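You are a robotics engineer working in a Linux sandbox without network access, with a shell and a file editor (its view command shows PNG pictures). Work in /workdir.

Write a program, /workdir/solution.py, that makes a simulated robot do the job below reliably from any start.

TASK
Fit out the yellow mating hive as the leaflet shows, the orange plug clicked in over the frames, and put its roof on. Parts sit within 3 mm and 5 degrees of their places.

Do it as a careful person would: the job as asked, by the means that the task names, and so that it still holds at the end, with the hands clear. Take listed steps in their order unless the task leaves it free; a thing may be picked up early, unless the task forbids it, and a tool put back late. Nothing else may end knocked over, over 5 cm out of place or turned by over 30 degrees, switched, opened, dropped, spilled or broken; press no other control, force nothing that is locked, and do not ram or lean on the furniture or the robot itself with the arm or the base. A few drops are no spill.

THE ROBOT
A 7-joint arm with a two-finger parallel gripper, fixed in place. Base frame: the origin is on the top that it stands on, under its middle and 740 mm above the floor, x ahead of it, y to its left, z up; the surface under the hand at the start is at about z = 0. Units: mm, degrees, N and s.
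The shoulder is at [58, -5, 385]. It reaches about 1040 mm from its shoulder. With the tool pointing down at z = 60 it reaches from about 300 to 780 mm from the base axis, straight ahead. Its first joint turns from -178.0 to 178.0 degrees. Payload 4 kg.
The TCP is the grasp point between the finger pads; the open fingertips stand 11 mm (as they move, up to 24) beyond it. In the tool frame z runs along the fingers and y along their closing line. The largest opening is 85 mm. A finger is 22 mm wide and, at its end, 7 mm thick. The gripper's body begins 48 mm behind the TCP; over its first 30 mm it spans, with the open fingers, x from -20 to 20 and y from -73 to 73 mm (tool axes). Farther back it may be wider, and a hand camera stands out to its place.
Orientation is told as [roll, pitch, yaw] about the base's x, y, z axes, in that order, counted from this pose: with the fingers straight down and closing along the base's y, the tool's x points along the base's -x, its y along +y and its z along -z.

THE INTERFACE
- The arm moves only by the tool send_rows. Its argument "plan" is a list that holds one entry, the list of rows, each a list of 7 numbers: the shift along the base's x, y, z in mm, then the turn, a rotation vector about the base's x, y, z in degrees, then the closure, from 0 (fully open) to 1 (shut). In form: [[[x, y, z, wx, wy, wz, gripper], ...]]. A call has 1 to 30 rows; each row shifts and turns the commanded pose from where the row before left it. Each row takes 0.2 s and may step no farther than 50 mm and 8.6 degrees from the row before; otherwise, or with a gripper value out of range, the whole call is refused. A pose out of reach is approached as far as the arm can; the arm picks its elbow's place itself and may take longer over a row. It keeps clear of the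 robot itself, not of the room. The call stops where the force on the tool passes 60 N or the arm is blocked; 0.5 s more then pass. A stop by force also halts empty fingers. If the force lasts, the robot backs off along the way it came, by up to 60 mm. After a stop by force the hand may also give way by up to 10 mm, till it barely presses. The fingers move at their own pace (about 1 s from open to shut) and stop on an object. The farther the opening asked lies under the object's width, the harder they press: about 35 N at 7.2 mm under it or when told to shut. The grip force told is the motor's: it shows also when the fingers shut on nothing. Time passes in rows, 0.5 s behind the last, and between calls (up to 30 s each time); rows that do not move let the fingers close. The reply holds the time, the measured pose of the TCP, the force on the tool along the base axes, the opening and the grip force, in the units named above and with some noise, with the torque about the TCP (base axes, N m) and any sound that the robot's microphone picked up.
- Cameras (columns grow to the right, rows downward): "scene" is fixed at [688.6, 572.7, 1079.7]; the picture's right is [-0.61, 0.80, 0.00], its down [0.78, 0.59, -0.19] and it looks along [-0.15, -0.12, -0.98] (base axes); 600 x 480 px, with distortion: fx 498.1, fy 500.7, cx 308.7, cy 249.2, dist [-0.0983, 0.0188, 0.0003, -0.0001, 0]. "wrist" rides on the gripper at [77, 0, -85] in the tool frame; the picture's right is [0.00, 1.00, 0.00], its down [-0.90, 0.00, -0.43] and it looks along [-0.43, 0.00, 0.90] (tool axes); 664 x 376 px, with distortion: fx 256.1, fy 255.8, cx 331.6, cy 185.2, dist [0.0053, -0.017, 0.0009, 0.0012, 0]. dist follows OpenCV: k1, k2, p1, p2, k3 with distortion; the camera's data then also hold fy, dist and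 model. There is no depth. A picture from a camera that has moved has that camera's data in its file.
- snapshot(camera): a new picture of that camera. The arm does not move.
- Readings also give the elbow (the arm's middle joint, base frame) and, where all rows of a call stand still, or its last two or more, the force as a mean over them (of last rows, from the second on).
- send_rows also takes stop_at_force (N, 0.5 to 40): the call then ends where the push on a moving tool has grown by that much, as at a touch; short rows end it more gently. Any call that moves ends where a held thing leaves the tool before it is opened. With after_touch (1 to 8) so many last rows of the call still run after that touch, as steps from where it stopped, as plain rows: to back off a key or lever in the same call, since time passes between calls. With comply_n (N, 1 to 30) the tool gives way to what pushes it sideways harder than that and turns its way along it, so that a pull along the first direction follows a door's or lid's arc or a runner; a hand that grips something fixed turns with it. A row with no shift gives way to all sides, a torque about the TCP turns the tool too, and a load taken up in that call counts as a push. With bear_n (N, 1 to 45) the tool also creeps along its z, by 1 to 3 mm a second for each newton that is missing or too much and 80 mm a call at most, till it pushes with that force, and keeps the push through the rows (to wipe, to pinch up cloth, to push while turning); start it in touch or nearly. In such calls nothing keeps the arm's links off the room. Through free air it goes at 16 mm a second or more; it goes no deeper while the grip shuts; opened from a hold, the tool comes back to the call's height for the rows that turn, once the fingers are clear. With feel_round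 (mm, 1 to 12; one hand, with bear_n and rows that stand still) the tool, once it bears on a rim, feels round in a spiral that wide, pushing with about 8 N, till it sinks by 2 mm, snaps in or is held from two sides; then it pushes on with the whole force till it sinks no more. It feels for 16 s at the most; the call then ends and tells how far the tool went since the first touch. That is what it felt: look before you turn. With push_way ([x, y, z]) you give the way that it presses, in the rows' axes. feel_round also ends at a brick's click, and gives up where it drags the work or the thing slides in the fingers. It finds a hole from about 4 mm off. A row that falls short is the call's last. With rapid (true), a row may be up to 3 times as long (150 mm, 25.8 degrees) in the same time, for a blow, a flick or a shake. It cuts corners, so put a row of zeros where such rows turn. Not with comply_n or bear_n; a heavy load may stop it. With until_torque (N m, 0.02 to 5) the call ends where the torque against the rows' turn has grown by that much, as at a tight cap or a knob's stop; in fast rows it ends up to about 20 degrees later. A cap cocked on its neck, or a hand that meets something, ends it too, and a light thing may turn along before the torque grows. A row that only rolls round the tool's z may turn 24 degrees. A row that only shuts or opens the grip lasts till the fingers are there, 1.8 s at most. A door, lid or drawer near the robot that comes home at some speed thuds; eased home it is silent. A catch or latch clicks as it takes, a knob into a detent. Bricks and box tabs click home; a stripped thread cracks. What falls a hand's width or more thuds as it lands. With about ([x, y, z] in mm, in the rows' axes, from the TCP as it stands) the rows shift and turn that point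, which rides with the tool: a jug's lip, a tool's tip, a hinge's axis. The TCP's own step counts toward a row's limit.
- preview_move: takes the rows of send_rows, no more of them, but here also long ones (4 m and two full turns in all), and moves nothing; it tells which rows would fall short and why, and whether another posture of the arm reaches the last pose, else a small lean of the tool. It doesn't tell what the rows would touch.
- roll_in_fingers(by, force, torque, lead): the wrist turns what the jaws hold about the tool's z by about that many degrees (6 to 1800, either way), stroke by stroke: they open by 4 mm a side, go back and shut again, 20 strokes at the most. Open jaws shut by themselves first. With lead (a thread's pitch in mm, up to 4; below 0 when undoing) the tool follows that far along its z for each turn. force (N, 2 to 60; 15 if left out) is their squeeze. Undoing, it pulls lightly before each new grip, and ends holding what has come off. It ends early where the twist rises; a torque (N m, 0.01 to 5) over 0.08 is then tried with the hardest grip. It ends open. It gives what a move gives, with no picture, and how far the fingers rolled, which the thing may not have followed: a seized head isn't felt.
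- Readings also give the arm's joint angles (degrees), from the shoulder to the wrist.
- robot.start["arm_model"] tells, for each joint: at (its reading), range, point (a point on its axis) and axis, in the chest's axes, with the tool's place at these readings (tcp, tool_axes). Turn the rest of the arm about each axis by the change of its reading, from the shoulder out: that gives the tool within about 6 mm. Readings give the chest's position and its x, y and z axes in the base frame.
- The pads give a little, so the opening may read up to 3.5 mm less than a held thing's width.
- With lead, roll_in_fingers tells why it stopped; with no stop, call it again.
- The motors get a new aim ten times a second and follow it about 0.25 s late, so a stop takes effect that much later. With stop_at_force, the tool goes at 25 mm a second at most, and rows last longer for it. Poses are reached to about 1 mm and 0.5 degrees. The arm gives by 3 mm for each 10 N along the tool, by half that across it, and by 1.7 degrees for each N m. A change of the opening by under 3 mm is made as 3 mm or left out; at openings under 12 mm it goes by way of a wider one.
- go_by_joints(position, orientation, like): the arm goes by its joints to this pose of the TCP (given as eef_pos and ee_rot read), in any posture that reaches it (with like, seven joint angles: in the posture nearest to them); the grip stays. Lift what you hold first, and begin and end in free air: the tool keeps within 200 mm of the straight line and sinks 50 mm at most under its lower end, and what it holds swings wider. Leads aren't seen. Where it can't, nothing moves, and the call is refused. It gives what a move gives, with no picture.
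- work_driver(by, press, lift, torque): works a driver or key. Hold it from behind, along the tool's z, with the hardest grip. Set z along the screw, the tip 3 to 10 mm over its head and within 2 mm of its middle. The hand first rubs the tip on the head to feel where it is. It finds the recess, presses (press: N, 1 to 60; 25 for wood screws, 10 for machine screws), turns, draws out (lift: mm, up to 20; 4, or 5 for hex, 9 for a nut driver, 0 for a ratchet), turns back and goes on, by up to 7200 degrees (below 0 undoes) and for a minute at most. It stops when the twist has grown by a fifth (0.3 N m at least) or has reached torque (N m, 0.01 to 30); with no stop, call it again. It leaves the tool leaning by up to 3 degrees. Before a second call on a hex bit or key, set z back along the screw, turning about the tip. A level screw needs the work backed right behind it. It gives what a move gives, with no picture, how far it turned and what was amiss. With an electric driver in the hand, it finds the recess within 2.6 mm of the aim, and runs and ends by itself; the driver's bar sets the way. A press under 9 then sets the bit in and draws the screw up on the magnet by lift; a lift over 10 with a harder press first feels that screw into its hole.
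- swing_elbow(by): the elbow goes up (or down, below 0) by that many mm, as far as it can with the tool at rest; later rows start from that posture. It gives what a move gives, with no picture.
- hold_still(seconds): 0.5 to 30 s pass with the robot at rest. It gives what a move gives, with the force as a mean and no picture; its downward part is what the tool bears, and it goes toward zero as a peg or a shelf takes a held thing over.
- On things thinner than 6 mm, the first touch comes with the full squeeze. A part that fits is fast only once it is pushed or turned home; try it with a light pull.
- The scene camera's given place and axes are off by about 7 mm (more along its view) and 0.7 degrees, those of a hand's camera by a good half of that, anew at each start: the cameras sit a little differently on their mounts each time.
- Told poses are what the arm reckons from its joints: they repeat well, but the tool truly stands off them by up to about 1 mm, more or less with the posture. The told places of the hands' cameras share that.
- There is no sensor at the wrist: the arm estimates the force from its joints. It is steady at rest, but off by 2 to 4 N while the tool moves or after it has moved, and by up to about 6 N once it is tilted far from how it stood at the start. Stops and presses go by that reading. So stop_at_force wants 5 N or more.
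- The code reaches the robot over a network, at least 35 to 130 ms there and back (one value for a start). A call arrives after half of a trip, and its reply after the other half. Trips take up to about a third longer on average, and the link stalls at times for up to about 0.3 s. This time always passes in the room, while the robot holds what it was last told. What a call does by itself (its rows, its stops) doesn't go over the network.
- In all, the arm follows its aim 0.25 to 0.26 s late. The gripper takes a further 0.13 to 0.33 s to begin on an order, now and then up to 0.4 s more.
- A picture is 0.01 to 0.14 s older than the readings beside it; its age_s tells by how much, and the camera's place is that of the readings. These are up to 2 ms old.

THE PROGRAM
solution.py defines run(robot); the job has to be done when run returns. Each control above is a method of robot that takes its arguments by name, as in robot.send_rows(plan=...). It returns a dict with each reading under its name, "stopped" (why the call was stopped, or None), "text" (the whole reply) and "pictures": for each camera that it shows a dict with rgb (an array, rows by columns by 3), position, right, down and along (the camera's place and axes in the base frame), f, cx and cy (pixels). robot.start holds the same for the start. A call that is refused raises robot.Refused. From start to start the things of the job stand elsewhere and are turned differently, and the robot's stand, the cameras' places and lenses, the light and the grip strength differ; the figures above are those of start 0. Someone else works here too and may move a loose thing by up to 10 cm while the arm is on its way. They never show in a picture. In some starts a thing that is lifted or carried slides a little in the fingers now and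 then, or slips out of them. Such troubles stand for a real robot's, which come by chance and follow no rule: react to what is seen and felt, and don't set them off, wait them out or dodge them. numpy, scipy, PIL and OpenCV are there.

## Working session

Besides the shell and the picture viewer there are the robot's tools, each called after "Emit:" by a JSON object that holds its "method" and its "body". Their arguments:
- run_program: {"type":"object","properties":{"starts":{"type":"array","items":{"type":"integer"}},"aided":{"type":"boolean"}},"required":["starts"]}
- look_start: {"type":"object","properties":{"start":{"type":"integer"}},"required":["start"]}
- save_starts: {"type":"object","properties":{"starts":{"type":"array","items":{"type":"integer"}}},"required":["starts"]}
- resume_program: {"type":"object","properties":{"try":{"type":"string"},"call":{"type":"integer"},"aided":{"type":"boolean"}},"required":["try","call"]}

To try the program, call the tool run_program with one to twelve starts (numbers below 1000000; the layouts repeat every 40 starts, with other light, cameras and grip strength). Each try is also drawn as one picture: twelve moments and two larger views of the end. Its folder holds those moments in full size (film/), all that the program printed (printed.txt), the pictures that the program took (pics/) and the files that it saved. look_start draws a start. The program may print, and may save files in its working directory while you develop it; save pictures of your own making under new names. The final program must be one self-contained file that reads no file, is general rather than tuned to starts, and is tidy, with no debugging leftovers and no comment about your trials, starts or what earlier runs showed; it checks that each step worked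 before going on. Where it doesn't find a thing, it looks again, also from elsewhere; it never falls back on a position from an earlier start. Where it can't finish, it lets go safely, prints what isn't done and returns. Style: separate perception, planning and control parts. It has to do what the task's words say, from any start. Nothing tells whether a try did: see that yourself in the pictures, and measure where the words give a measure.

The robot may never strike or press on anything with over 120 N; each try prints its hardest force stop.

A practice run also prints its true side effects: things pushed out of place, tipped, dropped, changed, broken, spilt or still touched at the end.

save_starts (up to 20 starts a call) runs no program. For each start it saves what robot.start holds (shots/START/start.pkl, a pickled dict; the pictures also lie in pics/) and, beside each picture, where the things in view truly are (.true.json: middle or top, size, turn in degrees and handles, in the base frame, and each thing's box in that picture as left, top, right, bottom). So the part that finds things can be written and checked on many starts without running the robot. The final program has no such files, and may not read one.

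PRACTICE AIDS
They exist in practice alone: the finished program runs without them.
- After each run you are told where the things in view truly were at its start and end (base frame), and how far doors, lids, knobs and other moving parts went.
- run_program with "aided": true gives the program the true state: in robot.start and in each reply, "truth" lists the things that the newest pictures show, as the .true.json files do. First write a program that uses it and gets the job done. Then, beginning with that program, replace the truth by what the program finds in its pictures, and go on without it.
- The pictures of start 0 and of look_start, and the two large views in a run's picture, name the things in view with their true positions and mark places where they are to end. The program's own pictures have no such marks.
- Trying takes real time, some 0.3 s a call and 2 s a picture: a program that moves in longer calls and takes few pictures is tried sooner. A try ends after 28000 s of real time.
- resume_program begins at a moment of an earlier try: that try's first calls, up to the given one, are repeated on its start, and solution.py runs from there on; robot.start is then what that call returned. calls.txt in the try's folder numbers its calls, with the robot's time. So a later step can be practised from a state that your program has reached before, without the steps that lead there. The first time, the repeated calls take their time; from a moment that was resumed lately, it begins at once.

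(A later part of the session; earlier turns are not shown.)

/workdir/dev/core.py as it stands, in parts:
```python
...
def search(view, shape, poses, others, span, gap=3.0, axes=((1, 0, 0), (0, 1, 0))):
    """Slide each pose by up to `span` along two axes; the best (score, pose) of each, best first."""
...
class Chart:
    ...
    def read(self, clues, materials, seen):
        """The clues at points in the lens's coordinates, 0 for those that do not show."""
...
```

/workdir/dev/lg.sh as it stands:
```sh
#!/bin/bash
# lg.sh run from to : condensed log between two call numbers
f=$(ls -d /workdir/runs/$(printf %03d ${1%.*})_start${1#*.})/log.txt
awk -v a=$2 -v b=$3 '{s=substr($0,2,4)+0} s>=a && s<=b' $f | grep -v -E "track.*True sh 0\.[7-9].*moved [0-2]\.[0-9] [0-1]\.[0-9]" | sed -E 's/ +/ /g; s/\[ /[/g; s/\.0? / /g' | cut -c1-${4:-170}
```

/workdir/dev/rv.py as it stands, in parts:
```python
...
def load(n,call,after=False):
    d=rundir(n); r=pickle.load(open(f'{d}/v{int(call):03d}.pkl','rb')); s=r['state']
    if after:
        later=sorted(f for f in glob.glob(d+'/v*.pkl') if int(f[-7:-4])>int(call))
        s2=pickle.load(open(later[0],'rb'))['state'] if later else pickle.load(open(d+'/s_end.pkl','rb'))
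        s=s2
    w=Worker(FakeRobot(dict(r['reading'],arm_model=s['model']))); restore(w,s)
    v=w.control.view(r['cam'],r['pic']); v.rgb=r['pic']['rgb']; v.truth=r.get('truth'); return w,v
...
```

Emit:
{"method": "run_program", "body": {"starts": [40,43,47,48,50,51,52,58,59,61,62,63], "aided": true}}

```text
start 40: the program ran to its end; ended at 776 s after 613 calls; force stops 0; side effects: none; picture: runs/027_start40/film.png
truly, at the start (base frame, mm): yellow mating hive middle [563.0, 440.0, 57.0], turned 110.0 degrees; little comb frame middle [376.0, 490.0, 51.0], turned 175.0 degrees; little comb frame middle [336.0, 494.0, 51.0], turned 175.0 degrees; little comb frame middle [296.0, 497.0, 51.0], turned 175.0 degrees; little comb frame middle [256.0, 501.0, 51.0], turned 175.0 degrees; white queen excluder middle [218.0, 504.0, 55.0], turned 175.0 degrees; red entrance gate middle [299.0, 309.0, 3.0], turned 169.0 degrees; blue bee feeder middle [443.0, 224.0, 45.0], turned -127.0 degrees; plywood crown board middle [818.0, 265.0, 12.0], turned 0.0 degrees; tin hive roof middle [893.0, 468.0, 31.0], turned -1.0 degrees; orange cell plug middle [372.0, 339.0, 14.0], turned -80.0 degrees; slotted frame holder middle [280.0, 499.0, 15.0], turned 175.0 degrees; wooden plug rest middle [280.0, 244.0, 12.0], turned -180.0 degrees
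truly, at the end (base frame, mm): yellow mating hive middle [563.0, 440.0, 57.0], turned 110.0 degrees; red entrance gate middle [647.0, 415.0, 52.0], turned 110.0 degrees; tin hive roof middle [550.0, 436.0, 133.0], turned 110.0 degrees; hive leaflet middle [555.0, 47.0, 133.0], turned -180.0 degrees; slotted frame holder middle [280.0, 499.0, 15.0], turned 175.0 degrees; wooden plug rest middle [280.0, 244.0, 12.0], turned -180.0 degrees
[406  508s] TROUBLE the crown board could not be gripped
[613  776s] END cpu 95 shots 97

start 43: the program ran to its end; ended at 700 s after 527 calls; force stops 0; side effects: none; picture: runs/027_start43/film.png
truly, at the start (base frame, mm): yellow mating hive middle [557.0, -77.0, 57.0], turned 0.0 degrees; little comb frame middle [542.0, 184.0, 51.0], turned 135.0 degrees; little comb frame middle [514.0, 213.0, 51.0], turned 135.0 degrees; little comb frame middle [486.0, 241.0, 51.0], turned 135.0 degrees; little comb frame middle [458.0, 270.0, 51.0], turned 135.0 degrees; white queen excluder middle [431.0, 296.0, 55.0], turned 135.0 degrees; red entrance gate middle [643.0, 160.0, 3.0], turned -49.0 degrees; blue bee feeder middle [207.0, 316.0, 45.0], turned 92.0 degrees; plywood crown board middle [731.0, -412.0, 12.0], turned -135.0 degrees; tin hive roof middle [859.0, -193.0, 31.0], turned 135.0 degrees; orange cell plug middle [331.0, 178.0, 14.0], turned -77.0 degrees; hive leaflet middle [290.0, -234.0, 133.0], turned 138.0 degrees; wooden plug rest middle [301.0, 46.0, 12.0], turned 135.0 degrees
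truly, at the end (base frame, mm): yellow mating hive middle [557.0, -76.0, 57.0], turned 0.0 degrees; tin hive roof middle [556.0, -62.0, 133.0], turned 180.0 degrees; hive leaflet middle [290.0, -234.0, 133.0], turned 138.0 degrees; wooden plug rest middle [301.0, 46.0, 12.0], turned 135.0 degrees; slotted frame holder middle [475.0, 253.0, 15.0], turned 135.0 degrees
[356  459s] TROUBLE it slipped out of the fingers
[359  462s]  > hunt crown board
[527  700s] END cpu 89 shots 82

start 47: the program ran to its end; ended at 632 s after 468 calls; force stops 0; side effects: none; picture: runs/027_start47/film.png
truly, at the start (base frame, mm): yellow mating hive middle [626.0, -67.0, 57.0], turned -133.0 degrees; little comb frame middle [580.0, 122.0, 51.0], turned 135.0 degrees; little comb frame middle [552.0, 150.0, 51.0], turned 135.0 degrees; little comb frame middle [524.0, 178.0, 51.0], turned 135.0 degrees; little comb frame middle [495.0, 207.0, 51.0], turned 135.0 degrees; white queen excluder middle [469.0, 234.0, 55.0], turned 135.0 degrees; red entrance gate middle [336.0, 377.0, 3.0], turned -141.0 degrees; blue bee feeder middle [347.0, 163.0, 45.0], turned 37.0 degrees; plywood crown board middle [764.0, -375.0, 12.0], turned -33.0 degrees; tin hive roof middle [890.0, -213.0, 31.0], turned 138.0 degrees; orange cell plug middle [259.0, 114.0, 14.0], turned 87.0 degrees; slotted frame holder middle [512.0, 190.0, 15.0], turned 135.0 degrees
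truly, at the end (base frame, mm): yellow mating hive middle [627.0, -67.0, 57.0], turned -133.0 degrees; red entrance gate middle [612.0, 19.0, 52.0], turned -133.0 degrees; tin hive roof middle [638.0, -79.0, 133.0], turned -133.0 degrees; hive leaflet middle [299.0, -216.0, 133.0], turned 145.0 degrees; slotted frame holder middle [512.0, 190.0, 15.0], turned 135.0 degrees; wooden plug rest middle [301.0, 46.0, 12.0], turned 135.0 degrees
[468  632s] END cpu 70 shots 73

start 48: the program ran to its end; ended at 856 s after 586 calls; force stops 0; side effects: none; picture: runs/027_start48/film.png
truly, at the start (base frame, mm): yellow mating hive middle [558.0, 419.0, 57.0], turned -7.0 degrees; little comb frame middle [345.0, 491.0, 51.0], turned 177.0 degrees; little comb frame middle [305.0, 493.0, 51.0], turned 177.0 degrees; little comb frame middle [265.0, 496.0, 51.0], turned 177.0 degrees; little comb frame middle [225.0, 498.0, 51.0], turned 177.0 degrees; white queen excluder middle [187.0, 500.0, 55.0], turned 177.0 degrees; red entrance gate middle [132.0, 252.0, 3.0], turned 70.0 degrees; blue bee feeder middle [299.0, 351.0, 45.0], turned 82.0 degrees; plywood crown board middle [907.0, 199.0, 12.0], turned -97.0 degrees; tin hive roof middle [843.0, 484.0, 31.0], turned 177.0 degrees; orange cell plug middle [421.0, 254.0, 14.0], turned 127.0 degrees; wooden plug rest middle [280.0, 245.0, 12.0], turned 180.0 degrees; hive leaflet middle [468.0, 36.0, 133.0], turned -163.0 degrees; slotted frame holder middle [249.0, 497.0, 15.0], turned 177.0 degrees
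truly, at the end (base frame, mm): yellow mating hive middle [558.0, 419.0, 57.0], turned -7.0 degrees; tin hive roof middle [561.0, 434.0, 133.0], turned 173.0 degrees; slotted frame holder middle [249.0, 497.0, 15.0], turned 177.0 degrees; wooden plug rest middle [280.0, 245.0, 12.0], turned 180.0 degrees; hive leaflet middle [468.0, 36.0, 133.0], turned -163.0 degrees
[205  303s] TROUBLE it slipped out of the fingers
[208  305s]  > hunt frame 2
[363  528s] TROUBLE it slipped out of the fingers
[366  530s]  > hunt crown board
[586  856s] END cpu 124 shots 94

start 50: the program ran to its end; ended at 1043 s after 686 calls; force stops 0; side effects: none; picture: runs/027_start50/film.png
truly, at the start (base frame, mm): yellow mating hive middle [424.0, -436.0, 57.0], turned -86.0 degrees; little comb frame middle [551.0, -264.0, 51.0], turned 85.0 degrees; little comb frame middle [555.0, -224.0, 51.0], turned 85.0 degrees; little comb frame middle [559.0, -184.0, 51.0], turned 85.0 degrees; little comb frame middle [563.0, -144.0, 51.0], turned 85.0 degrees; white queen excluder middle [566.0, -107.0, 55.0], turned 85.0 degrees; red entrance gate middle [448.0, 5.0, 3.0], turned -153.0 degrees; blue bee feeder middle [394.0, -182.0, 45.0], turned 157.0 degrees; plywood crown board middle [256.0, -746.0, 12.0], turned -18.0 degrees; tin hive roof middle [541.0, -762.0, 31.0], turned 87.0 degrees; orange cell plug middle [256.0, -376.0, 14.0], turned 177.0 degrees; slotted frame holder middle [560.0, -168.0, 15.0], turned 85.0 degrees
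truly, at the end (base frame, mm): yellow mating hive middle [424.0, -435.0, 57.0], turned -86.0 degrees; tin hive roof middle [439.0, -434.0, 133.0], turned 93.0 degrees; wooden plug rest middle [295.0, -180.0, 12.0], turned 90.0 degrees; slotted frame holder middle [560.0, -168.0, 15.0], turned 85.0 degrees; hive leaflet middle [87.0, -413.0, 133.0], turned 86.0 degrees
[ 78  126s] TROUBLE it slipped out of the fingers
[ 81  127s]  > hunt feeder
[ 90  138s]  > free feeder
[167  274s] TROUBLE it slipped out of the fingers
[170  276s]  > hunt feeder
[179  287s]  > free feeder
[191  322s]  > hunt feeder
[218  365s] TROUBLE the feeder could not be gripped
[242  412s] TROUBLE it slipped out of the fingers
[245  414s]  > hunt feeder
[686 1043s] END cpu 177 shots 106

start 51: the program ran to its end; ended at 963 s after 706 calls; force stops 0; side effects: none; picture: runs/027_start51/film.png
truly, at the start (base frame, mm): yellow mating hive middle [495.0, 437.0, 57.0], turned 9.0 degrees; little comb frame middle [259.0, 439.0, 51.0], turned 163.0 degrees; little comb frame middle [221.0, 451.0, 51.0], turned 163.0 degrees; little comb frame middle [182.0, 462.0, 51.0], turned 163.0 degrees; little comb frame middle [144.0, 473.0, 51.0], turned 163.0 degrees; white queen excluder middle [108.0, 484.0, 55.0], turned 163.0 degrees; red entrance gate middle [120.0, 572.0, 3.0], turned -91.0 degrees; blue bee feeder middle [300.0, 275.0, 45.0], turned -178.0 degrees; plywood crown board middle [790.0, 237.0, 12.0], turned -2.0 degrees; tin hive roof middle [807.0, 446.0, 31.0], turned -176.0 degrees; orange cell plug middle [417.0, 265.0, 14.0], turned -74.0 degrees; slotted frame holder middle [167.0, 467.0, 15.0], turned 163.0 degrees; wooden plug rest middle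 [230.0, 245.0, 12.0], turned 180.0 degrees
truly, at the end (base frame, mm): yellow mating hive middle [493.0, 440.0, 57.0], turned 10.0 degrees; tin hive roof middle [491.0, 453.0, 133.0], turned -170.0 degrees; slotted frame holder middle [167.0, 467.0, 15.0], turned 163.0 degrees; wooden plug rest middle [230.0, 245.0, 12.0], turned 180.0 degrees; hive leaflet middle [409.0, 59.0, 133.0], turned -171.0 degrees
[ 28   48s]  > hunt frame 4
[544  726s] TROUBLE the plug does not go in
[559  747s]  > hunt plug
[705  963s] END cpu 155 shots 113

start 52: the program ran to its end; ended at 737 s after 543 calls; force stops 0; side effects: none; picture: runs/027_start52/film.png
truly, at the start (base frame, mm): yellow mating hive middle [480.0, 381.0, 57.0], turned 12.0 degrees; little comb frame middle [296.0, 554.0, 51.0], turned -178.0 degrees; little comb frame middle [256.0, 553.0, 51.0], turned -178.0 degrees; little comb frame middle [216.0, 552.0, 51.0], turned -178.0 degrees; little comb frame middle [176.0, 551.0, 51.0], turned -178.0 degrees; white queen excluder middle [138.0, 549.0, 55.0], turned -178.0 degrees; red entrance gate middle [-25.0, 485.0, 3.0], turned 88.0 degrees; blue bee feeder middle [296.0, 321.0, 45.0], turned 179.0 degrees; plywood crown board middle [772.0, 194.0, 12.0], turned -68.0 degrees; tin hive roof middle [811.0, 531.0, 31.0], turned -174.0 degrees; orange cell plug middle [116.0, 320.0, 14.0], turned -95.0 degrees; hive leaflet middle [383.0, 84.0, 133.0], turned 170.0 degrees
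truly, at the end (base frame, mm): yellow mating hive middle [480.0, 382.0, 57.0], turned 12.0 degrees; tin hive roof middle [476.0, 395.0, 133.0], turned -168.0 degrees; wooden plug rest middle [230.0, 295.0, 12.0], turned 180.0 degrees; hive leaflet middle [383.0, 84.0, 133.0], turned 170.0 degrees; slotted frame holder middle [200.0, 551.0, 15.0], turned -178.0 degrees
[543  737s] END cpu 97 shots 83

start 58: the program ran to its end; ended at 810 s after 573 calls; force stops 0; side effects: none; picture: runs/027_start58/film.png
truly, at the start (base frame, mm): yellow mating hive middle [538.0, 503.0, 57.0], turned 96.0 degrees; little comb frame middle [342.0, 516.0, 51.0], turned 173.0 degrees; little comb frame middle [302.0, 521.0, 51.0], turned 173.0 degrees; little comb frame middle [263.0, 526.0, 51.0], turned 173.0 degrees; little comb frame middle [223.0, 531.0, 51.0], turned 173.0 degrees; white queen excluder middle [185.0, 536.0, 55.0], turned 173.0 degrees; red entrance gate middle [18.0, 547.0, 3.0], turned 175.0 degrees; blue bee feeder middle [341.0, 371.0, 45.0], turned -28.0 degrees; plywood crown board middle [837.0, 280.0, 12.0], turned -117.0 degrees; tin hive roof middle [798.0, 536.0, 31.0], turned 175.0 degrees; orange cell plug middle [477.0, 318.0, 14.0], turned -103.0 degrees; hive leaflet middle [491.0, 86.0, 133.0], turned 176.0 degrees; wooden plug rest middle [230.0, 295.0, 12.0], turned 180.0 degrees
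truly, at the end (base frame, mm): yellow mating hive middle [537.0, 502.0, 57.0], turned 96.0 degrees; tin hive roof middle [523.0, 500.0, 133.0], turned -84.0 degrees; slotted frame holder middle [247.0, 528.0, 15.0], turned 173.0 degrees; hive leaflet middle [491.0, 86.0, 133.0], turned 176.0 degrees; wooden plug rest middle [230.0, 295.0, 12.0], turned 180.0 degrees
[573  810s] END cpu 89 shots 88

start 59: the program ran to its end; ended at 747 s after 535 calls; force stops 0; side effects: none; picture: runs/027_start59/film.png
truly, at the start (base frame, mm): yellow mating hive middle [454.0, 451.0, 57.0], turned 11.0 degrees; little comb frame middle [278.0, 445.0, 51.0], turned 179.0 degrees; little comb frame middle [238.0, 446.0, 51.0], turned 179.0 degrees; little comb frame middle [198.0, 446.0, 51.0], turned 179.0 degrees; little comb frame middle [158.0, 447.0, 51.0], turned 179.0 degrees; white queen excluder middle [120.0, 447.0, 55.0], turned 179.0 degrees; red entrance gate middle [59.0, 543.0, 3.0], turned 18.0 degrees; blue bee feeder middle [376.0, 265.0, 45.0], turned 57.0 degrees; plywood crown board middle [846.0, 284.0, 12.0], turned -175.0 degrees; tin hive roof middle [743.0, 477.0, 31.0], turned -180.0 degrees; orange cell plug middle [9.0, 440.0, 14.0], turned 24.0 degrees; hive leaflet middle [411.0, 53.0, 133.0], turned -174.0 degrees
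truly, at the end (base frame, mm): yellow mating hive middle [454.0, 451.0, 57.0], turned 11.0 degrees; tin hive roof middle [452.0, 467.0, 133.0], turned -169.0 degrees; slotted frame holder middle [181.0, 446.0, 15.0], turned 179.0 degrees; wooden plug rest middle [180.0, 245.0, 12.0], turned 180.0 degrees
[535  747s] END cpu 82 shots 83

start 61: the program ran to its end; ended at 655 s after 495 calls; force stops 0; side effects: none; picture: runs/027_start61/film.png
truly, at the start (base frame, mm): yellow mating hive middle [478.0, 409.0, 57.0], turned 164.0 degrees; little comb frame middle [273.0, 465.0, 51.0], turned -172.0 degrees; little comb frame middle [233.0, 459.0, 51.0], turned -172.0 degrees; little comb frame middle [194.0, 453.0, 51.0], turned -172.0 degrees; little comb frame middle [154.0, 448.0, 51.0], turned -172.0 degrees; white queen excluder middle [117.0, 442.0, 55.0], turned -172.0 degrees; red entrance gate middle [141.0, 264.0, 3.0], turned 89.0 degrees; blue bee feeder middle [352.0, 175.0, 45.0], turned -86.0 degrees; plywood crown board middle [829.0, 190.0, 12.0], turned 55.0 degrees; tin hive roof middle [820.0, 445.0, 31.0], turned -3.0 degrees; orange cell plug middle [94.0, 339.0, 14.0], turned 86.0 degrees; hive leaflet middle [396.0, -14.0, 133.0], turned 176.0 degrees
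truly, at the end (base frame, mm): yellow mating hive middle [477.0, 407.0, 57.0], turned 164.0 degrees; red entrance gate middle [546.0, 460.0, 52.0], turned 164.0 degrees; tin hive roof middle [471.0, 392.0, 133.0], turned -16.0 degrees; slotted frame holder middle [178.0, 451.0, 15.0], turned -172.0 degrees; wooden plug rest middle [230.0, 195.0, 12.0], turned 180.0 degrees
[ 78  110s] TROUBLE the feeder could not be gripped
[379  495s] TROUBLE there is no free way
[495  655s] END cpu 80 shots 77

start 62: the program ran to its end; ended at 919 s after 681 calls; force stops 0; side effects: none; picture: runs/027_start62/film.png
truly, at the start (base frame, mm): yellow mating hive middle [594.0, -86.0, 57.0], turned -153.0 degrees; little comb frame middle [540.0, 176.0, 51.0], turned 133.0 degrees; little comb frame middle [512.0, 205.0, 51.0], turned 133.0 degrees; little comb frame middle [485.0, 234.0, 51.0], turned 133.0 degrees; little comb frame middle [458.0, 263.0, 51.0], turned 133.0 degrees; white queen excluder middle [431.0, 291.0, 55.0], turned 133.0 degrees; red entrance gate middle [455.0, 43.0, 3.0], turned 163.0 degrees; blue bee feeder middle [350.0, 123.0, 45.0], turned 53.0 degrees; plywood crown board middle [768.0, -342.0, 12.0], turned -43.0 degrees; tin hive roof middle [913.0, -204.0, 31.0], turned 135.0 degrees; orange cell plug middle [247.0, 258.0, 14.0], turned 101.0 degrees; slotted frame holder middle [474.0, 246.0, 15.0], turned 133.0 degrees
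truly, at the end (base frame, mm): yellow mating hive middle [594.0, -87.0, 57.0], turned -153.0 degrees; red entrance gate middle [609.0, -1.0, 52.0], turned -153.0 degrees; tin hive roof middle [601.0, -99.0, 133.0], turned -153.0 degrees; hive leaflet middle [311.0, -223.0, 133.0], turned 131.0 degrees; wooden plug rest middle [301.0, 46.0, 12.0], turned 135.0 degrees
[541  716s] TROUBLE the plug does not go in
[681  919s] END cpu 111 shots 106

start 63: the program ran to its end; ended at 707 s after 532 calls; force stops 0; side effects: none; picture: runs/027_start63/film.png
truly, at the start (base frame, mm): yellow mating hive middle [534.0, 396.0, 57.0], turned -92.0 degrees; little comb frame middle [320.0, 535.0, 51.0], turned -174.0 degrees; little comb frame middle [280.0, 531.0, 51.0], turned -174.0 degrees; little comb frame middle [240.0, 528.0, 51.0], turned -174.0 degrees; little comb frame middle [200.0, 524.0, 51.0], turned -174.0 degrees; white queen excluder middle [163.0, 520.0, 55.0], turned -174.0 degrees; red entrance gate middle [93.0, 279.0, 3.0], turned 162.0 degrees; blue bee feeder middle [278.0, 394.0, 45.0], turned 112.0 degrees; plywood crown board middle [793.0, 325.0, 12.0], turned -178.0 degrees; tin hive roof middle [822.0, 515.0, 31.0], turned 179.0 degrees; orange cell plug middle [402.0, 424.0, 14.0], turned 19.0 degrees; hive leaflet middle [505.0, 112.0, 133.0], turned -177.0 degrees; wooden plug rest middle [230.0, 295.0, 12.0], turned 180.0 degrees
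truly, at the end (base frame, mm): yellow mating hive middle [535.0, 396.0, 57.0], turned -92.0 degrees; red entrance gate middle [467.0, 449.0, 52.0], turned -92.0 degrees; tin hive roof middle [551.0, 396.0, 133.0], turned -92.0 degrees; hive leaflet middle [505.0, 112.0, 133.0], turned -177.0 degrees; wooden plug rest middle [230.0, 295.0, 12.0], turned 180.0 degrees
[532  707s] END cpu 94 shots 82
```

```bash
cd /workdir/dev; export OMP_NUM_THREADS=1; cat > chk.py <<'E'
# chk.py run : last true place of every part, in the hive's frame (aided tries)
import sys,glob,pickle,numpy as np
for d in sorted(glob.glob(f'/workdir/runs/{int(sys.argv[1]):03d}_start*')):
    last={}; hive=None
    for f in sorted(glob.glob(d+'/v*.pkl'),key=lambda f:int(f.split('/v')[-1][:-4]))[-75:]:
        T=pickle.load(open(f,'rb')).get('truth') or []
        for t in T:
            if t['name'].endswith('hive'): hive=t
        if hive is None: continue
        a=np.radians(hive['yaw']); R=np.array([[np.cos(a),-np.sin(a),0],[np.sin(a),np.cos(a),0],[0,0,1]]); o=np.array(hive['centre'])*(1,1,0)+R@(0,15,0)
        for t in T:
            n=t['name'].split()[-1]; p=(np.array(t['centre'])-o)@R; y=(t['yaw']-hive['yaw']+90)%180-90
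            S=dict(gate=[(-52,-85,52)],feeder=[(78,0,57)],excluder=[(42.7,0,60)],frame=[(x,0,65) for x in(-85.5,-51.7,-17.6,16)],board=[(0,0,120)],plug=[(-68.5,0,113)],roof=[(0,0,133)]).get(n,[])
            if not S: continue
            e=[np.linalg.norm(p-s) for s in S]; i=int(np.argmin(e))
            if len(S)==1 or e[i]<15: last[n+(str(i) if len(S)>1 else '')]=(e[i],abs(y)*(n!='plug'),t.get('tilt',0)*(n!='gate'))
    print(d[-8:].split('start')[-1],len(last),'snap' if 'snap' in open(d+'/log.txt').read() else 'NOSNAP',' '.join(f'{k[:2]}{k[-1] if k[-1].isdigit() else ""}:{v[0]:.1f}/{max(v[1:]):.0f}' for k,v in last.items()))
E
python chk.py 27
```

```text
40 10 snap ex:0.7/0 ga:0.4/0 fe:1.1/0 bo:0.9/0 ro:1.6/0 pl:1.5/0 fr3:0.4/0 fr2:0.7/0 fr1:0.8/0 fr0:0.5/0
43 10 snap ex:1.2/0 ga:0.0/0 fe:1.4/0 bo:0.0/1 ro:1.4/0 pl:0.5/0 fr3:1.0/0 fr2:0.4/0 fr1:1.0/1 fr0:0.5/0
47 10 snap ex:0.6/0 ga:0.8/0 fe:0.8/0 bo:0.2/0 ro:1.8/0 pl:0.3/0 fr3:1.5/0 fr2:0.6/0 fr1:1.6/0 fr0:1.3/0
48 10 snap ex:1.0/0 ga:0.2/0 fe:0.7/0 bo:0.8/0 ro:1.2/0 pl:1.1/0 fr3:1.1/1 fr2:0.4/0 fr1:0.5/0 fr0:0.7/0
50 10 snap ex:0.5/0 ga:1.1/0 fe:0.9/0 bo:1.0/0 ro:0.1/1 pl:1.0/0 fr3:0.1/0 fr2:0.7/0 fr1:0.7/0 fr0:0.3/0
51 10 snap ex:0.5/0 ga:0.9/0 fe:1.2/0 bo:1.4/0 ro:1.9/0 pl:1.1/0 fr3:0.6/0 fr2:1.3/0 fr1:0.5/0 fr0:1.5/0
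52 10 snap ex:1.6/0 ga:0.8/0 fe:0.2/0 bo:0.7/1 ro:1.9/0 pl:1.4/0 fr3:1.1/1 fr2:1.1/0 fr1:1.2/0 fr0:0.3/0
58 10 snap ex:1.0/0 ga:1.1/0 fe:1.0/0 bo:1.8/0 ro:1.0/0 pl:2.6/0 fr3:1.5/0 fr2:0.9/0 fr1:0.5/0 fr0:0.4/0
59 10 snap ex:1.4/0 ga:0.7/0 fe:0.5/0 bo:1.2/0 ro:1.5/0 pl:1.9/0 fr3:0.9/0 fr2:1.8/0 fr1:1.2/1 fr0:0.6/0
61 10 snap ex:0.7/0 ga:0.3/0 fe:1.4/0 bo:0.6/0 ro:2.0/0 pl:0.8/0 fr3:1.1/0 fr2:0.3/0 fr1:0.8/0 fr0:1.0/0
62 10 snap ex:1.1/0 ga:0.4/0 fe:0.7/0 bo:1.4/0 ro:1.4/0 pl:1.7/0 fr3:0.7/0 fr2:0.6/0 fr1:1.1/0 fr0:0.5/0
63 10 snap ex:1.7/0 ga:1.4/0 fe:1.8/0 bo:1.5/0 ro:1.1/0 pl:1.1/0 fr3:0.7/0 fr2:1.0/0 fr1:0.3/0 fr0:1.0/0
```

```bash
cd /workdir/dev; for a in "27.40 395 408" "27.61 68 80" "27.61 372 384" "27.51 20 30"; do echo "--- $a"; ./lg.sh $a 175 | tail -9; done; echo; ./lg.sh 27.51 470 548 175 | grep -v "track" | head -24
```

```text
--- 27.40 395 408
[404 503s] set_opening width 0 F [0.0, -0.2, 5.8] 
[406 508s] > doubt crown board
[406 508s] TROUBLE the crown board could not be gripped
--- 27.61 68 80
[76 107s] set_opening width 0 F [-0.2, -1.8, 0.4] 
[78 110s] > doubt feeder
[78 110s] TROUBLE the feeder could not be gripped
--- 27.61 372 384
[372 485s] > verify crown board
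[374 486s] == plug cpu 64
[376 487s] plan plug cost 5.5 w27.5 gc1.9 tw0 open 45.5/39.5 way [0 0 1.] tilt 20->70 entry 34 (2.2s)
[376 487s] > pinch plug
[379 495s] TROUBLE there is no free way
[382 498s] plan plug cost 6 w27.5 gc2.8 tw0 open 45.5/39.5 way [0 0 1.] tilt 40->50 entry 34 (1.9s)
[382 498s] > pinch plug
[384 500s] swing [0.3 -0 0.4 -0.2 -0.1 0.2 0.3]
--- 27.51 20 30
[20 32s] find gate W sh 0.96 n 183 [120 572 3.7] 
[20 32s] track rack W True sh 0.88 n 155 moved 3.9 0.3 
[20 32s] plan gate cost 12.7 w50 gc3.6 tw0 open 68/62 way [0 0 1.] tilt 46->23 entry 80 
[20 32s] > pinch gate
[23 38s] swing [0.7 -0.4 1.3 0 -0.7 -0.6 0.4]
[26 47s] track frame 4 W False sh 0.28 n 65 moved 0 0 local [60.2 -0.6 93.8 -0.1 0.1 0.3] TRUE[-0.4 -1.1 0.3] 
[26 47s] > doubt frame 4
[28 48s] > hunt frame 4
[28 48s] > examine 

[472 640s] ! send_rows {'stop_at_force': 7} stopped in row 13: touch [] F [-1.7, -3.1, 3.3] z 133.3
[474 644s] gauge plug True pick 0 sh 0.63 dpart [0.1 0 0 -0 -0.2 -0 ] in hive [-70.6 2.2 118.4 0.5 -0.1 -30.1] TRUE[0.3 -0.9 0.8] (1.9s)
[477 648s] gauge plug True pick 0 sh 0.61 dpart [-0.1 -0 -0.1 -0.1 0.4 0 ] in hive [-69.9 1.2 130.2 0 0.6 -30.2] TRUE[0.3 -0.2 0.1] (1.9s)
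[483 654s] gauge plug True pick 0 sh 0.76 dpart [0 -0 0 -0.2 -0.1 -0 ] in hive [-69.5 0.8 136.6 -0.4 -0.2 -30.2] TRUE[0.9 -0.8 0.6] (1.5s)
[488 659s] ! send_rows {'stop_at_force': 7} stopped in row 14: touch [] F [-0.6, -2.9, 1.6] z 133.5
[490 663s] gauge plug True pick 0 sh 0.69 dpart [0 -0 0 -0 0 0.] in hive [-69.9 1.7 118.6 0.5 0.3 -30.4] TRUE[0 -0.7 -0.3] (1.7s)
[493 667s] gauge plug True pick 0 sh 0.67 dpart [-0.1 0 -0 -0 0.2 0 ] in hive [-69.8 1.8 130.2 0.4 0.3 -30.4] TRUE[0.2 -0.8 -0.1] (1.8s)
[499 673s] gauge plug True pick 0 sh 0.78 dpart [0.1 -0 0 -0.1 -0.3 -0 ] in hive [-69.9 0.9 136.5 -0.1 0 -30.3] TRUE[-0 -0.9 -0.4] (1.6s)
[504 678s] ! send_rows {'stop_at_force': 7} stopped in row 13: touch [] F [-0.9, -2.7, 1.6] z 133.5
[506 682s] gauge plug True pick 0 sh 0.62 dpart [-0 -0.1 -0 -0 0.2 0 ] in hive [-70.9 1.6 118.6 0.2 0.5 -30.2] TRUE[0.3 -0.6 -0.4] (1.8s)
[509 685s] gauge plug True pick 0 sh 0.72 dpart [0 0.1 -0 -0 0 0 ] in hive [-70 2.7 129.8 0.2 0.4 -30.2] TRUE[0.4 -0.5 0.2] (1.6s)
[515 691s] gauge plug True pick 0 sh 0.75 dpart [0 -0 -0.1 0 -0.1 -0 ] in hive [-69.6 0.4 136.3 -0.2 0.1 -30.1] TRUE[-0.3 -0.5 0.2] 
[520 696s] ! send_rows {'stop_at_force': 7} stopped in row 13: touch [] F [-0.3, -2.2, 2.0] z 133.4
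[522 700s] gauge plug True pick 0 sh 0.65 dpart [0 -0 -0 0 0 0.] in hive [-70.8 1.4 118.9 0.2 0.1 -30.5] TRUE[0.2 -0.4 0.4] (1.6s)
[525 704s] gauge plug True pick 0 sh 0.65 dpart [-0 0 -0 -0 0.1 0 ] in hive [-70.1 1.5 130.9 0.1 -0 -30.4] TRUE[0.3 -0.3 0.3] (1.7s)
[531 710s] gauge plug True pick 0 sh 0.74 dpart [0.1 0 -0 0.1 -0.1 -0 ] in hive [-70.6 1.3 137.5 0.1 -0.1 -30 ] TRUE[0.1 0 -0.2] 
[536 715s] ! send_rows {'stop_at_force': 7} stopped in row 12: touch [] F [-2.4, -3.2, 4.2] z 133.5
[538 718s] gauge plug True pick 0 sh 0.67 dpart [0.1 0.1 0.1 0.1 -0.1 0 ] in hive [-70.6 0.8 118.7 0.3 -0.1 -30.4] TRUE[0.1 -0.7 0.6] 
[541 722s] gauge plug True pick 0 sh 0.67 dpart [-0 -0.1 -0.1 0 0.4 0 ] in hive [-69.7 0.2 130.6 0.3 0.2 -30.4] TRUE[-0.2 -0.3 0.7] (1.6s)
[544 726s] TROUBLE the plug does not go in
[545 729s] > lay_down 
```

```bash
cd /workdir/dev; for s in 40 43 47 48 50 51 52 58 59 61 62 63; do echo -n "$s: "; awk '/== plug/,/== roof/' ../runs/027_start$s/log.txt | python3 -c "
import sys,re
L=sys.stdin.read().split('\n'); out=[]
for i,l in enumerate(L):
    if 'plan plug cost' in l: out.append(re.search(r'tilt \S+',l).group())
    if 'touch' in l and 'gauge plug' in L[i+1]: m=re.search(r'in hive \[\s*(\S+)\s+(\S+)\s+(\S+)',L[i+1]); out.append('('+','.join(m.groups())+')')
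    if 'snap' in l: out.append('snapF'+re.search(r'F \[.*?, .*?, (.*?)\]',l).group(1))
    if 'TROUBLE' in l: out.append('T')
print(' '.join(out))"; done; awk '/== plug/,/== roof/' ../runs/027_start62/log.txt | grep "track crown" | cut -c1-150 | head -8; grep -n "^PLUG\|^BOARD\|^HOLE_X\|HOLE_X" -A2 p2_models.py | head -20
```

```text
40: tilt 20->70 snapF21.8
43: tilt 20->70 (-69.5,-6.4,109.1) snapF27.5
47: tilt 20->70 snapF24.2
48: tilt 2->65 tilt 53->10 (-68.3,-0.,115.6) (-68.2,1.,118.5) (-69.2,0.3,115.9) (-69.2,1.,115.9) snapF21.1
50: tilt 3->60 (-69.,1.1,114.9) snapF24.4
51: tilt 2->65 tilt 2->65 (-70.4,2.2,118.9) (-70.6,2.2,118.4) (-69.9,1.7,118.6) (-70.9,1.6,118.6) (-70.8,1.4,118.9) (-70.6,0.8,118.7) T tilt 2->65 snapF27.1
52: tilt 7->70 (-65.5,-3.5,110.8) snapF20.3
58: tilt 20->70 (-67.4,-2.1,111.5) (-68.2,-1.7,112.) snapF23.8
59: tilt 20->70 snapF32.4
61: tilt 20->70 T tilt 40->50 snapF34.0
62: tilt 20->70 (-70.,5.9,109.9) (-70.2,0.5,112.9) (-70.2,1.6,112.5) T tilt 20->70 snapF21.3
63: tilt 20->70 snapF24.2
[437  604s]   track crown board W True sh 0.94 n 263.0 moved 0.2 0.2 local [ -0.9   0.5 107.8  -0.    0.1   0.1] TRUE[ 0.3  0.1 -0.5] 
[442  608s]   track crown board W True sh 0.96 n 264.0 moved 0.1 0.1 local [ -0.9   0.7 107.8  -0.    0.1  -0. ] TRUE[ 0.3  0.1 -0.5] 
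[448  616s]   track crown board W True sh 0.89 n 341.0 moved 1.6 0.2 local [ -1.7  -0.7 108.    0.    0.1   0.2] TRUE[-0.1 -1.5 -0.7] 
[455  625s]   track crown board W True sh 0.91 n 370.0 moved 1.4 0.4 local [ -1.2   0.6 107.9  -0.2  -0.2  -0.1] TRUE[-0.3 -0.2 -0.3] 
[458  627s]   track crown board W True sh 0.91 n 355.0 moved 1.2 0.2 local [ -1.3  -0.5 107.8  -0.   -0.1   0. ] TRUE[ 0.1 -1.1 -0.3] 
[464  633s]   track crown board W True sh 0.93 n 332.0 moved 0.3 0.2 local [ -1.5  -0.7 108.   -0.    0.1   0.2] TRUE[ 0.3 -1.5 -0.6] 
[471  642s]   track crown board W True sh 0.89 n 360.0 moved 1.1 0.6 local [ -1.5   0.4 107.8  -0.1  -0.3  -0.3] TRUE[-0.2 -0.4 -0.2] 
[474  644s]   track crown board W True sh 0.93 n 353.0 moved 0.9 0.6 local [ -1.   -0.2 107.8  -0.   -0.1   0.2] TRUE[ 0.3 -0.8 -0.3] 
114:FRAME_X, EXCLUDER_X, FEEDER_X, GATE_X, HOLE_X = (-85.5, -51.7, -17.9, 15.9), 41.8, 78.0, -51.8, -68.5
115-
116-
--
156:PLUG = Shape(rods=[(0, 0, 13.8, 0.1, 15.8, ORANGE), (0, 0, 9.3, -5.8, 0.1, ORANGE),
157-                   (0, 0, 5.3, -16, -5.8, WAX), (0, 0, 3.9, -19, -16, WAX)])
158-REST = Shape(rods=[(0, 0, 23, 0, 24, BROWN), (0, 0, 10.5, 23, 24.05, HOLE)])
159:BOARD = Shape([(-114, 114, -67, 67, 0, 6, PLY), (-6, 6, -37.7, 37.7, 6, 24, BROWN)],
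160:              [(HOLE_X, 0, 10.3, 5, 6.05, HOLE)])
161-ROOF = Shape([(-130.1, 130.1, -83.1, 83.1, 38.5, 40, TIN), (-44.8, 44.8, -8.9, 8.9, 40, 62, BROWN)]
162-             + both_sides(0, 124, 130, -83, 83, 0, 38.5, GREEN) + both_sides(1, -124, 124, 77, 83, 0, 38.5, GREEN))
```

```bash
cd /workdir/dev; for s in 62 43 48; do echo "--- $s"; awk '/== plug/,/== roof/' ../runs/027_start$s/log.txt | grep -v "track" | sed 's/  */ /g; s/\. /  /g; s/send_rows //; s/stopped in //' | grep -A40 "insert plug" | cut -c1-150 | head -17; done
```

```text
--- 62
[429 590s] > insert plug
[437 604s] gauge plug True pick 0 sh 0.79 dpart [-0.4 -0  1.1 -0  2.7 -0  ] in hive [-23.9 0.6 149  -1.7 2.1 90  ] TRUE[0.7 0  0.5] 
[442 608s] gauge plug True pick 0 sh 0.75 dpart [-0  0.1 0  0  0.3 0  ] in hive [-25.1 0.6 147.3 -0.2 0.5 90  ] TRUE[-0.2 -0.8 0.5] (1.6s)
[448 616s] gauge plug True pick 0 sh 0.80 dpart [ 0.1 0  -0.1 0  -0  0  ] in hive [-69.3 0.4 137.4 -0.2 0.5 90  ] TRUE[-0.5 -0.1 0.5] 
[453 620s] ! {'stop_at_force': 7} row 14: touch [] F [-1.4, -0.5, 2.2] z 137.2
[455 625s] gauge plug True pick 3 sh 0.79 dpart [ 7  0.1 -7.2 0  -7.4 0  ] in hive [-70  5.9 109.9 5.8 -6.2 90  ] TRUE[-3.2 5.6 7.9] 
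[458 627s] gauge plug True pick 16 sh 0.74 dpart [-4.6 -0.1 5.4 -0.3 6.4 -3.7] in hive [-69.4 0.4 126.7 0.5 -1.1 86.4] TRUE[-1  0.9 2.5] 
[464 633s] gauge plug True pick 0 sh 0.81 dpart [-0.1 0  0.2 0  0.1 0  ] in hive [-70.2 -1.1 136.4 -0.1 0.1 90  ] TRUE[-1.1 1.3 2.6] 
[469 641s] feel off [-0.4 -0.5 3  -0.5 -0.3 0.1] slack 218 
[471 642s] gauge plug True pick 2 sh 0.83 dpart [ 2.3 0.2 -3  -0.3 4.5 0  ] in hive [-69.7 1.9 112.7 -3.3 3  90.4] TRUE[-1.7 3  5.3] 
[474 644s] gauge plug True pick 17 sh 0.75 dpart [-2.2 -0.1 2.3 -0  -4.4 3.8] in hive [-69  -0.1 127  0.3 -0.4 94.3] TRUE[-1.1 1.6 3.1] 
[480 650s] gauge plug True pick 0 sh 0.84 dpart [-0.1 -0.1 0.1 0  -0.1 -0  ] in hive [-69.4 0.2 137.4 -0.1 0  90.3] TRUE[-0.9 1.7 2.7] 
[487 658s] gauge plug True pick 1 sh 0.82 dpart [ 2.8 0.1 -3.5 0  7.4 0  ] in hive [-70.2 3.1 111.2 -5.3 6  90.1] TRUE[-1.8 3.7 6.8] 
[490 661s] gauge plug True pick 8 sh 0.76 dpart [-2.7 -0.1 2.5 0  -7.6 -0  ] in hive [-70.9 -0.1 124.9 0.8 0.6 90.3] TRUE[-1.2 1.8 4.2] 
[496 667s] gauge plug True pick 0 sh 0.81 dpart [-0.2 0  0.2 0  0.2 0  ] in hive [-70  -1.6 136.8 -0.3 -0.3 90.3] TRUE[-0.7 0.7 3.2] 
[501 671s] ! {'stop_at_force': 7} row 14: touch [] F [-1.6, 1.2, 2.2] z 139.8
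[503 675s] gauge plug True pick 5 sh 0.82 dpart [ 2.5 0  -3.1 0  4.9 0  ] in hive [-70.2 0.5 112.9 -4.2 4.3 90.2] TRUE[-1.6 3.1 7.1] 
--- 43
[429 573s] > insert plug
[437 582s] gauge plug True pick 0 sh 0.80 dpart [-0.3 -0  0.7 0.1 2.3 -0  ] in hive [-113.4 0.3 147.9 1.9 2.1 -90  ] TRUE[-0.5 -0.8 -0.9] 
[443 589s] gauge plug True pick 0 sh 0.83 dpart [ 0.1 0  -0.2 0.1 0.1 -0  ] in hive [-69.2 0.3 135.8 0.1 0.1 -89.8] TRUE[ 0.1 0.3 -0.3] 
[448 593s] ! {'stop_at_force': 7} row 14: touch [] F [-5.2, -1.2, 1.9] z 136.6
[450 598s] gauge plug True pick 2 sh 0.82 dpart [ 6.5 -0.1 -6.9 -0  -6.2 0  ] in hive [-69.5 -6.4 109.1 -4.9 -4.8 -90.2] TRUE[0.3 6.5 6.2] 
[453 600s] gauge plug True pick 17 sh 0.72 dpart [-4.1 0.3 4.7 1.2 5.4 -0.1] in hive [-69  -1.7 125  0.3 -1.4 -89.9] TRUE[0  1.6 2.3] (1.7s)
[459 606s] gauge plug True pick 0 sh 0.83 dpart [-0.1 0  0.1 -0  0.1 -0  ] in hive [-68.6 0.2 136.6 0.2 -0.2 -90.2] TRUE[-0.4 1.6 1.6] 
[466 614s] gauge plug True pick 0 sh 0.77 dpart [ 0.3 0  0.1 0  -0.8 0  ] in hive [-69  -1  113.1 0  -0.6 -89.7] TRUE[-0.3 1.8 2  ] 
[468 619s] > verify plug
[471 621s] set_opening width 0.0 F [-4.9, -1.6, -0.7] 
[476 627s] ! {'stop_at_force': 6} row 9: touch [] F [-1.3, 0.8, 0.7] z 156.0
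[481 633s] ! {} ['heard: snap'] F [-4.4, 0.5, 27.5] z 154.6
[483 638s] > verify crown board
[486 640s] == roof cpu 85
--- 48
[446 662s] > insert plug
[454 671s] gauge plug True pick 1 sh 0.78 dpart [-2.5 -0.1 1  -0.3 27.4 0.1] in hive [-112.4 -2  149  -21.4 21.1 88  ] TRUE[-0.4 0.9 -0.1] 
[460 678s] gauge plug True pick 0 sh 0.72 dpart [-0.2 -0.1 -0  -0.1 0.5 0  ] in hive [-113.2 0.4 147.8 -0.6 0.3 90.3] TRUE[ 0.3 1  -0.4] (1.6s)
[466 686s] gauge plug True pick 0 sh 0.75 dpart [ 0.2 -0.1 -0.3 -0.3 -0.1 -0  ] in hive [-67.6 2.4 135.5 -0.4 -0.6 89.9] TRUE[ 0.5 1.5 -0.5] 
[471 691s] ! {'stop_at_force': 7} row 14: touch [] F [1.4, 1.6, 2.8] z 139.8
[473 696s] gauge plug True pick 0 sh 0.71 dpart [ 0.1 0.1 0.1 -0.1 0  0  ] in hive [-68.3 -0  115.6 -0.4 0.2 90.5] TRUE[ 0.4 1  -0.3] 
[476 699s] gauge plug True pick 0 sh 0.66 dpart [ 0  0.1 -0.2 -0.3 0.4 0  ] in hive [-68.6 -0.7 127.7 -1.1 0.2 90.4] TRUE[0.9 0.9 0.1] (1.8s)
[482 706s] gauge plug True pick 0 sh 0.73 dpart [ 0  -0  0  -0.3 -0.1 -0  ] in hive [-68.8 2.1 137.5 -0.4 -1.3 89.1] TRUE[ 0.8 1.1 -0.7] 
[487 711s] ! {'stop_at_force': 7} row 13: touch [] F [-0.3, -0.8, 0.2] z 142.2
[489 715s] gauge plug True pick 0 sh 0.69 dpart [-0  0.3 -0.1 -0  0.3 0  ] in hive [-68.2 1  118.5 -0.7 0.2 89.7] TRUE[0.2 1.3 0.3] (1.6s)
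[492 719s] gauge plug True pick 0 sh 0.72 dpart [ 0.1 -0.2 0.1 -0.1 -0.1 -0  ] in hive [-68.7 2.3 130  -0.7 0.3 89.8] TRUE[0.3 1.6 0.2] 
[498 725s] gauge plug True pick 0 sh 0.74 dpart [ 0.1 -0  -0  -0.1 -0.2 -0  ] in hive [-68.9 -0.2 135.5 0.4 -1.1 89.7] TRUE[1  1.6 0.3] 
[503 730s] ! {'stop_at_force': 7} row 14: touch [] F [0.1, 0.5, 2.7] z 139.8
[505 734s] gauge plug True pick 0 sh 0.72 dpart [ 0.1 0.4 0.1 -0  -0.2 0  ] in hive [-69.2 0.3 115.9 0.2 0.2 90.3] TRUE[ 1.2 1.5 -0.4] 
[508 738s] gauge plug True pick 0 sh 0.64 dpart [-0  -0.3 -0.2 -0  0.3 0  ] in hive [-67.6 -0.5 127.9 -0.1 0.3 90.2] TRUE[0.4 1.6 0  ] (1.6s)
[514 744s] gauge plug True pick 0 sh 0.76 dpart [-0.1 0  0.1 -0  0.1 0  ] in hive [-68.7 2.2 136.3 -0.1 -1.5 89.1] TRUE[ 0.7 1.1 -0.5] 
[519 750s] ! {'stop_at_force': 7} row 14: touch [] F [0.9, -1.3, 3.2] z 139.5
```

```bash
cd /workdir/dev; export OMP_NUM_THREADS=1; ./lg.sh 27.48 454 530 170 | grep "track" | cut -c1-130 | head -16; python rv.py 27.48 4 3 plug 55 466a 473a 482a 27.62:448a 455a 27.51:467a 2>&1 | tail -3; ls ../runs/027_start51/v4[5-9]*
```

```text
../runs/027_start51/v451.pkl
../runs/027_start51/v458.pkl
../runs/027_start51/v461.pkl
../runs/027_start51/v467.pkl
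../runs/027_start51/v474.pkl
../runs/027_start51/v477.pkl
../runs/027_start51/v483.pkl
../runs/027_start51/v490.pkl
../runs/027_start51/v493.pkl
../runs/027_start51/v499.pkl
```

View /workdir/view/a.png

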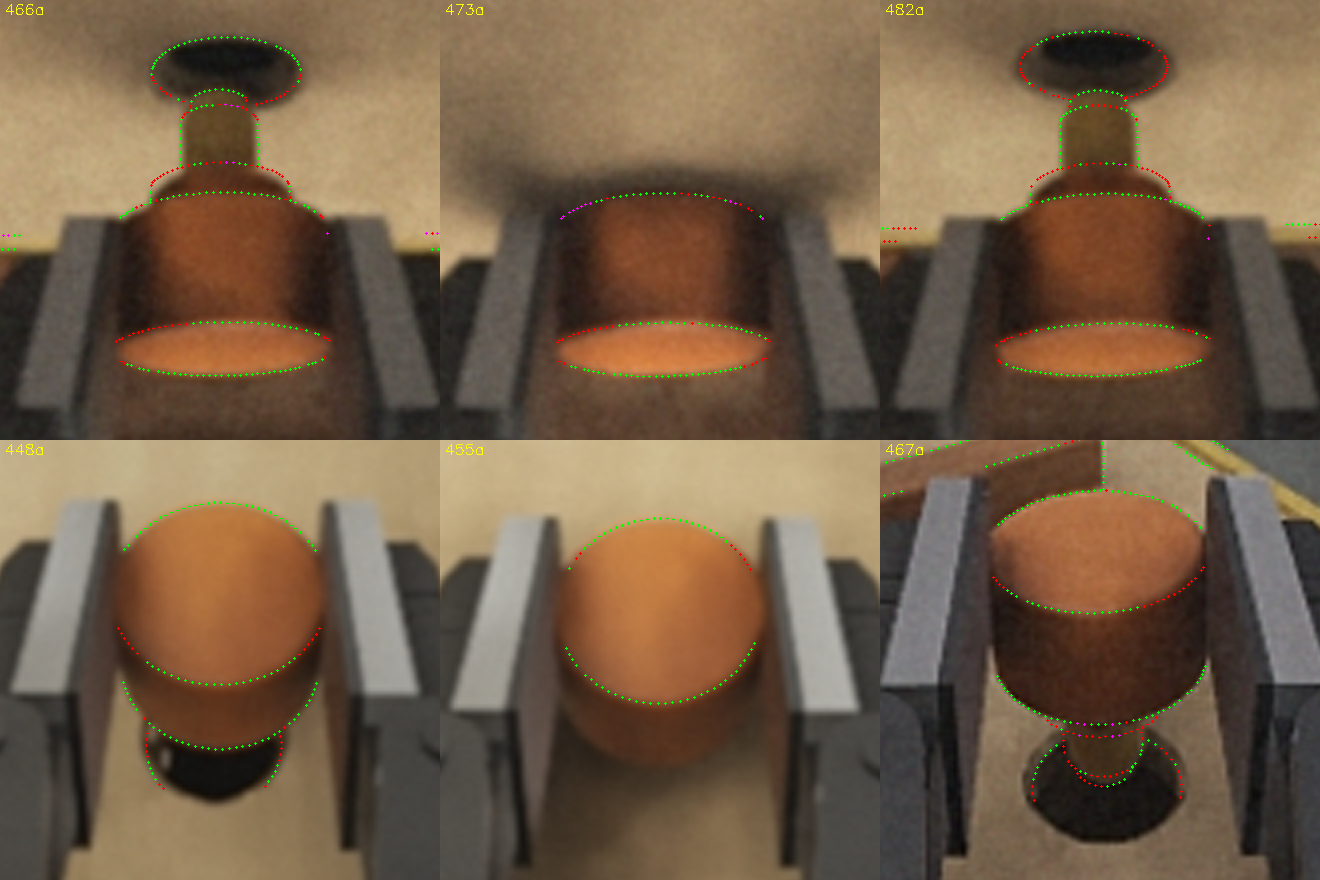

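```bash
cd /workdir/dev; cat lg.sh; for s in 48 51; do awk '/== plug/,/== roof/' ../runs/027_start$s/log.txt | grep -A44 "insert plug" | grep "track" | sed 's/  */ /g' | cut -c1-140 | head -10; echo; done
```

```text
#!/bin/bash
# lg.sh run from to : condensed log between two call numbers
f=$(ls -d /workdir/runs/$(printf %03d ${1%.*})_start${1#*.})/log.txt
awk -v a=$2 -v b=$3 '{s=substr($0,2,4)+0} s>=a && s<=b' $f | grep -v -E "track.*True sh 0\.[7-9].*moved [0-2]\.[0-9] [0-1]\.[0-9]" | sed -E 's/ +/ /g; s/\[ /[/g; s/\.0? / /g' | cut -c1-${4:-170}
[454 671s] track hive W True sh 0.77 n 508.0 moved 0.3 0.2 TRUE[-0.4 0.8 -0.3] 
[454 671s] track crown board W True sh 0.89 n 362.0 moved 0.6 0.5 local [ -0. 0.4 107.6 0. -0.3 0.1] TRUE[0.9 0.5 0. ] 
[460 678s] track hive W True sh 0.97 n 377.0 moved 0.8 0.1 TRUE[ 0.3 0.6 -0.6] 
[460 678s] track crown board W True sh 0.71 n 403.0 moved 1.3 0.3 local [ 0.3 1.5 106.9 -0.1 -0.3 -0.2] TRUE[ 1.3 -0.5 0.5] 
[466 686s] track hive W True sh 0.98 n 284.0 moved 0.4 0.1 TRUE[ 0.3 1. -0.4] 
[466 686s] track crown board W True sh 0.71 n 406.0 moved 1.6 0.6 local [ -0.1 0.1 107.8 -0.4 -0.1 0.2] TRUE[ 1.6 1. -0.2] 
[473 696s] track hive W True sh 0.97 n 216.0 moved 1.1 0.2 TRUE[0.5 0.1 0.3] 
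[473 696s] track crown board W True sh 0.80 n 290.0 moved 1.2 1.7 local [ -0.4 1.4 108.3 0.7 -0.7 -0.9] TRUE[ 2.1 -1. -0.1] 
[476 699s] track hive W True sh 0.96 n 214.0 moved 0.3 0.1 TRUE[0.7 0.3 0.3] 
[476 699s] track crown board W True sh 0.75 n 379.0 moved 0.4 0.2 local [ -0.1 1.1 108.5 0.7 -0.9 -0.9] TRUE[ 1. -0.6 -0.2] 

[439 600s] track hive W True sh 0.97 n 210.0 moved 1.1 0.1 TRUE[ 0.6 0. -0.6] 
[439 600s] track crown board W True sh 0.98 n 343.0 moved 1.6 0.3 local [ -0.9 0.9 107.6 0.1 -0.2 -0.1] TRUE[ 0.9 -0.5 -0.2] 
[445 608s] track hive W True sh 0.96 n 182.0 moved 0.8 0.2 TRUE[ 0.9 -0.2 0. ] 
[445 608s] track crown board W True sh 0.88 n 190.0 moved 0.9 0.2 local [ -0.1 0.6 107.8 0. 0. -0.2] TRUE[ 0.5 -0.5 0.2] 
[451 616s] track hive W True sh 0.96 n 173.0 moved 1.1 0.1 TRUE[-0.1 -0.4 -0.4] 
[451 616s] track crown board W True sh 0.86 n 254.0 moved 2.1 0.2 local [ -2.1 0.8 107.5 0. -0.1 -0.4] TRUE[ 1.6 -0.6 0.1] 
[458 625s] track hive W True sh 0.96 n 183.0 moved 0.6 0.0 TRUE[ 0.5 -0.3 -0.5] 
[458 625s] track crown board W True sh 0.78 n 308.0 moved 0.5 0.6 local [ -2. 1.3 107.5 0. -0. 0.2] TRUE[ 2.1 -1.1 0. ] 
[461 629s] track hive W True sh 0.96 n 218.0 moved 0.3 0.0 TRUE[ 0.6 -0.1 -0.4] 
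[461 629s] track crown board W True sh 0.87 n 282.0 moved 0.7 0.5 local [ -1.5 0.9 107.5 0. 0.1 -0.2] TRUE[ 1.6 -0.6 0.1] 
```

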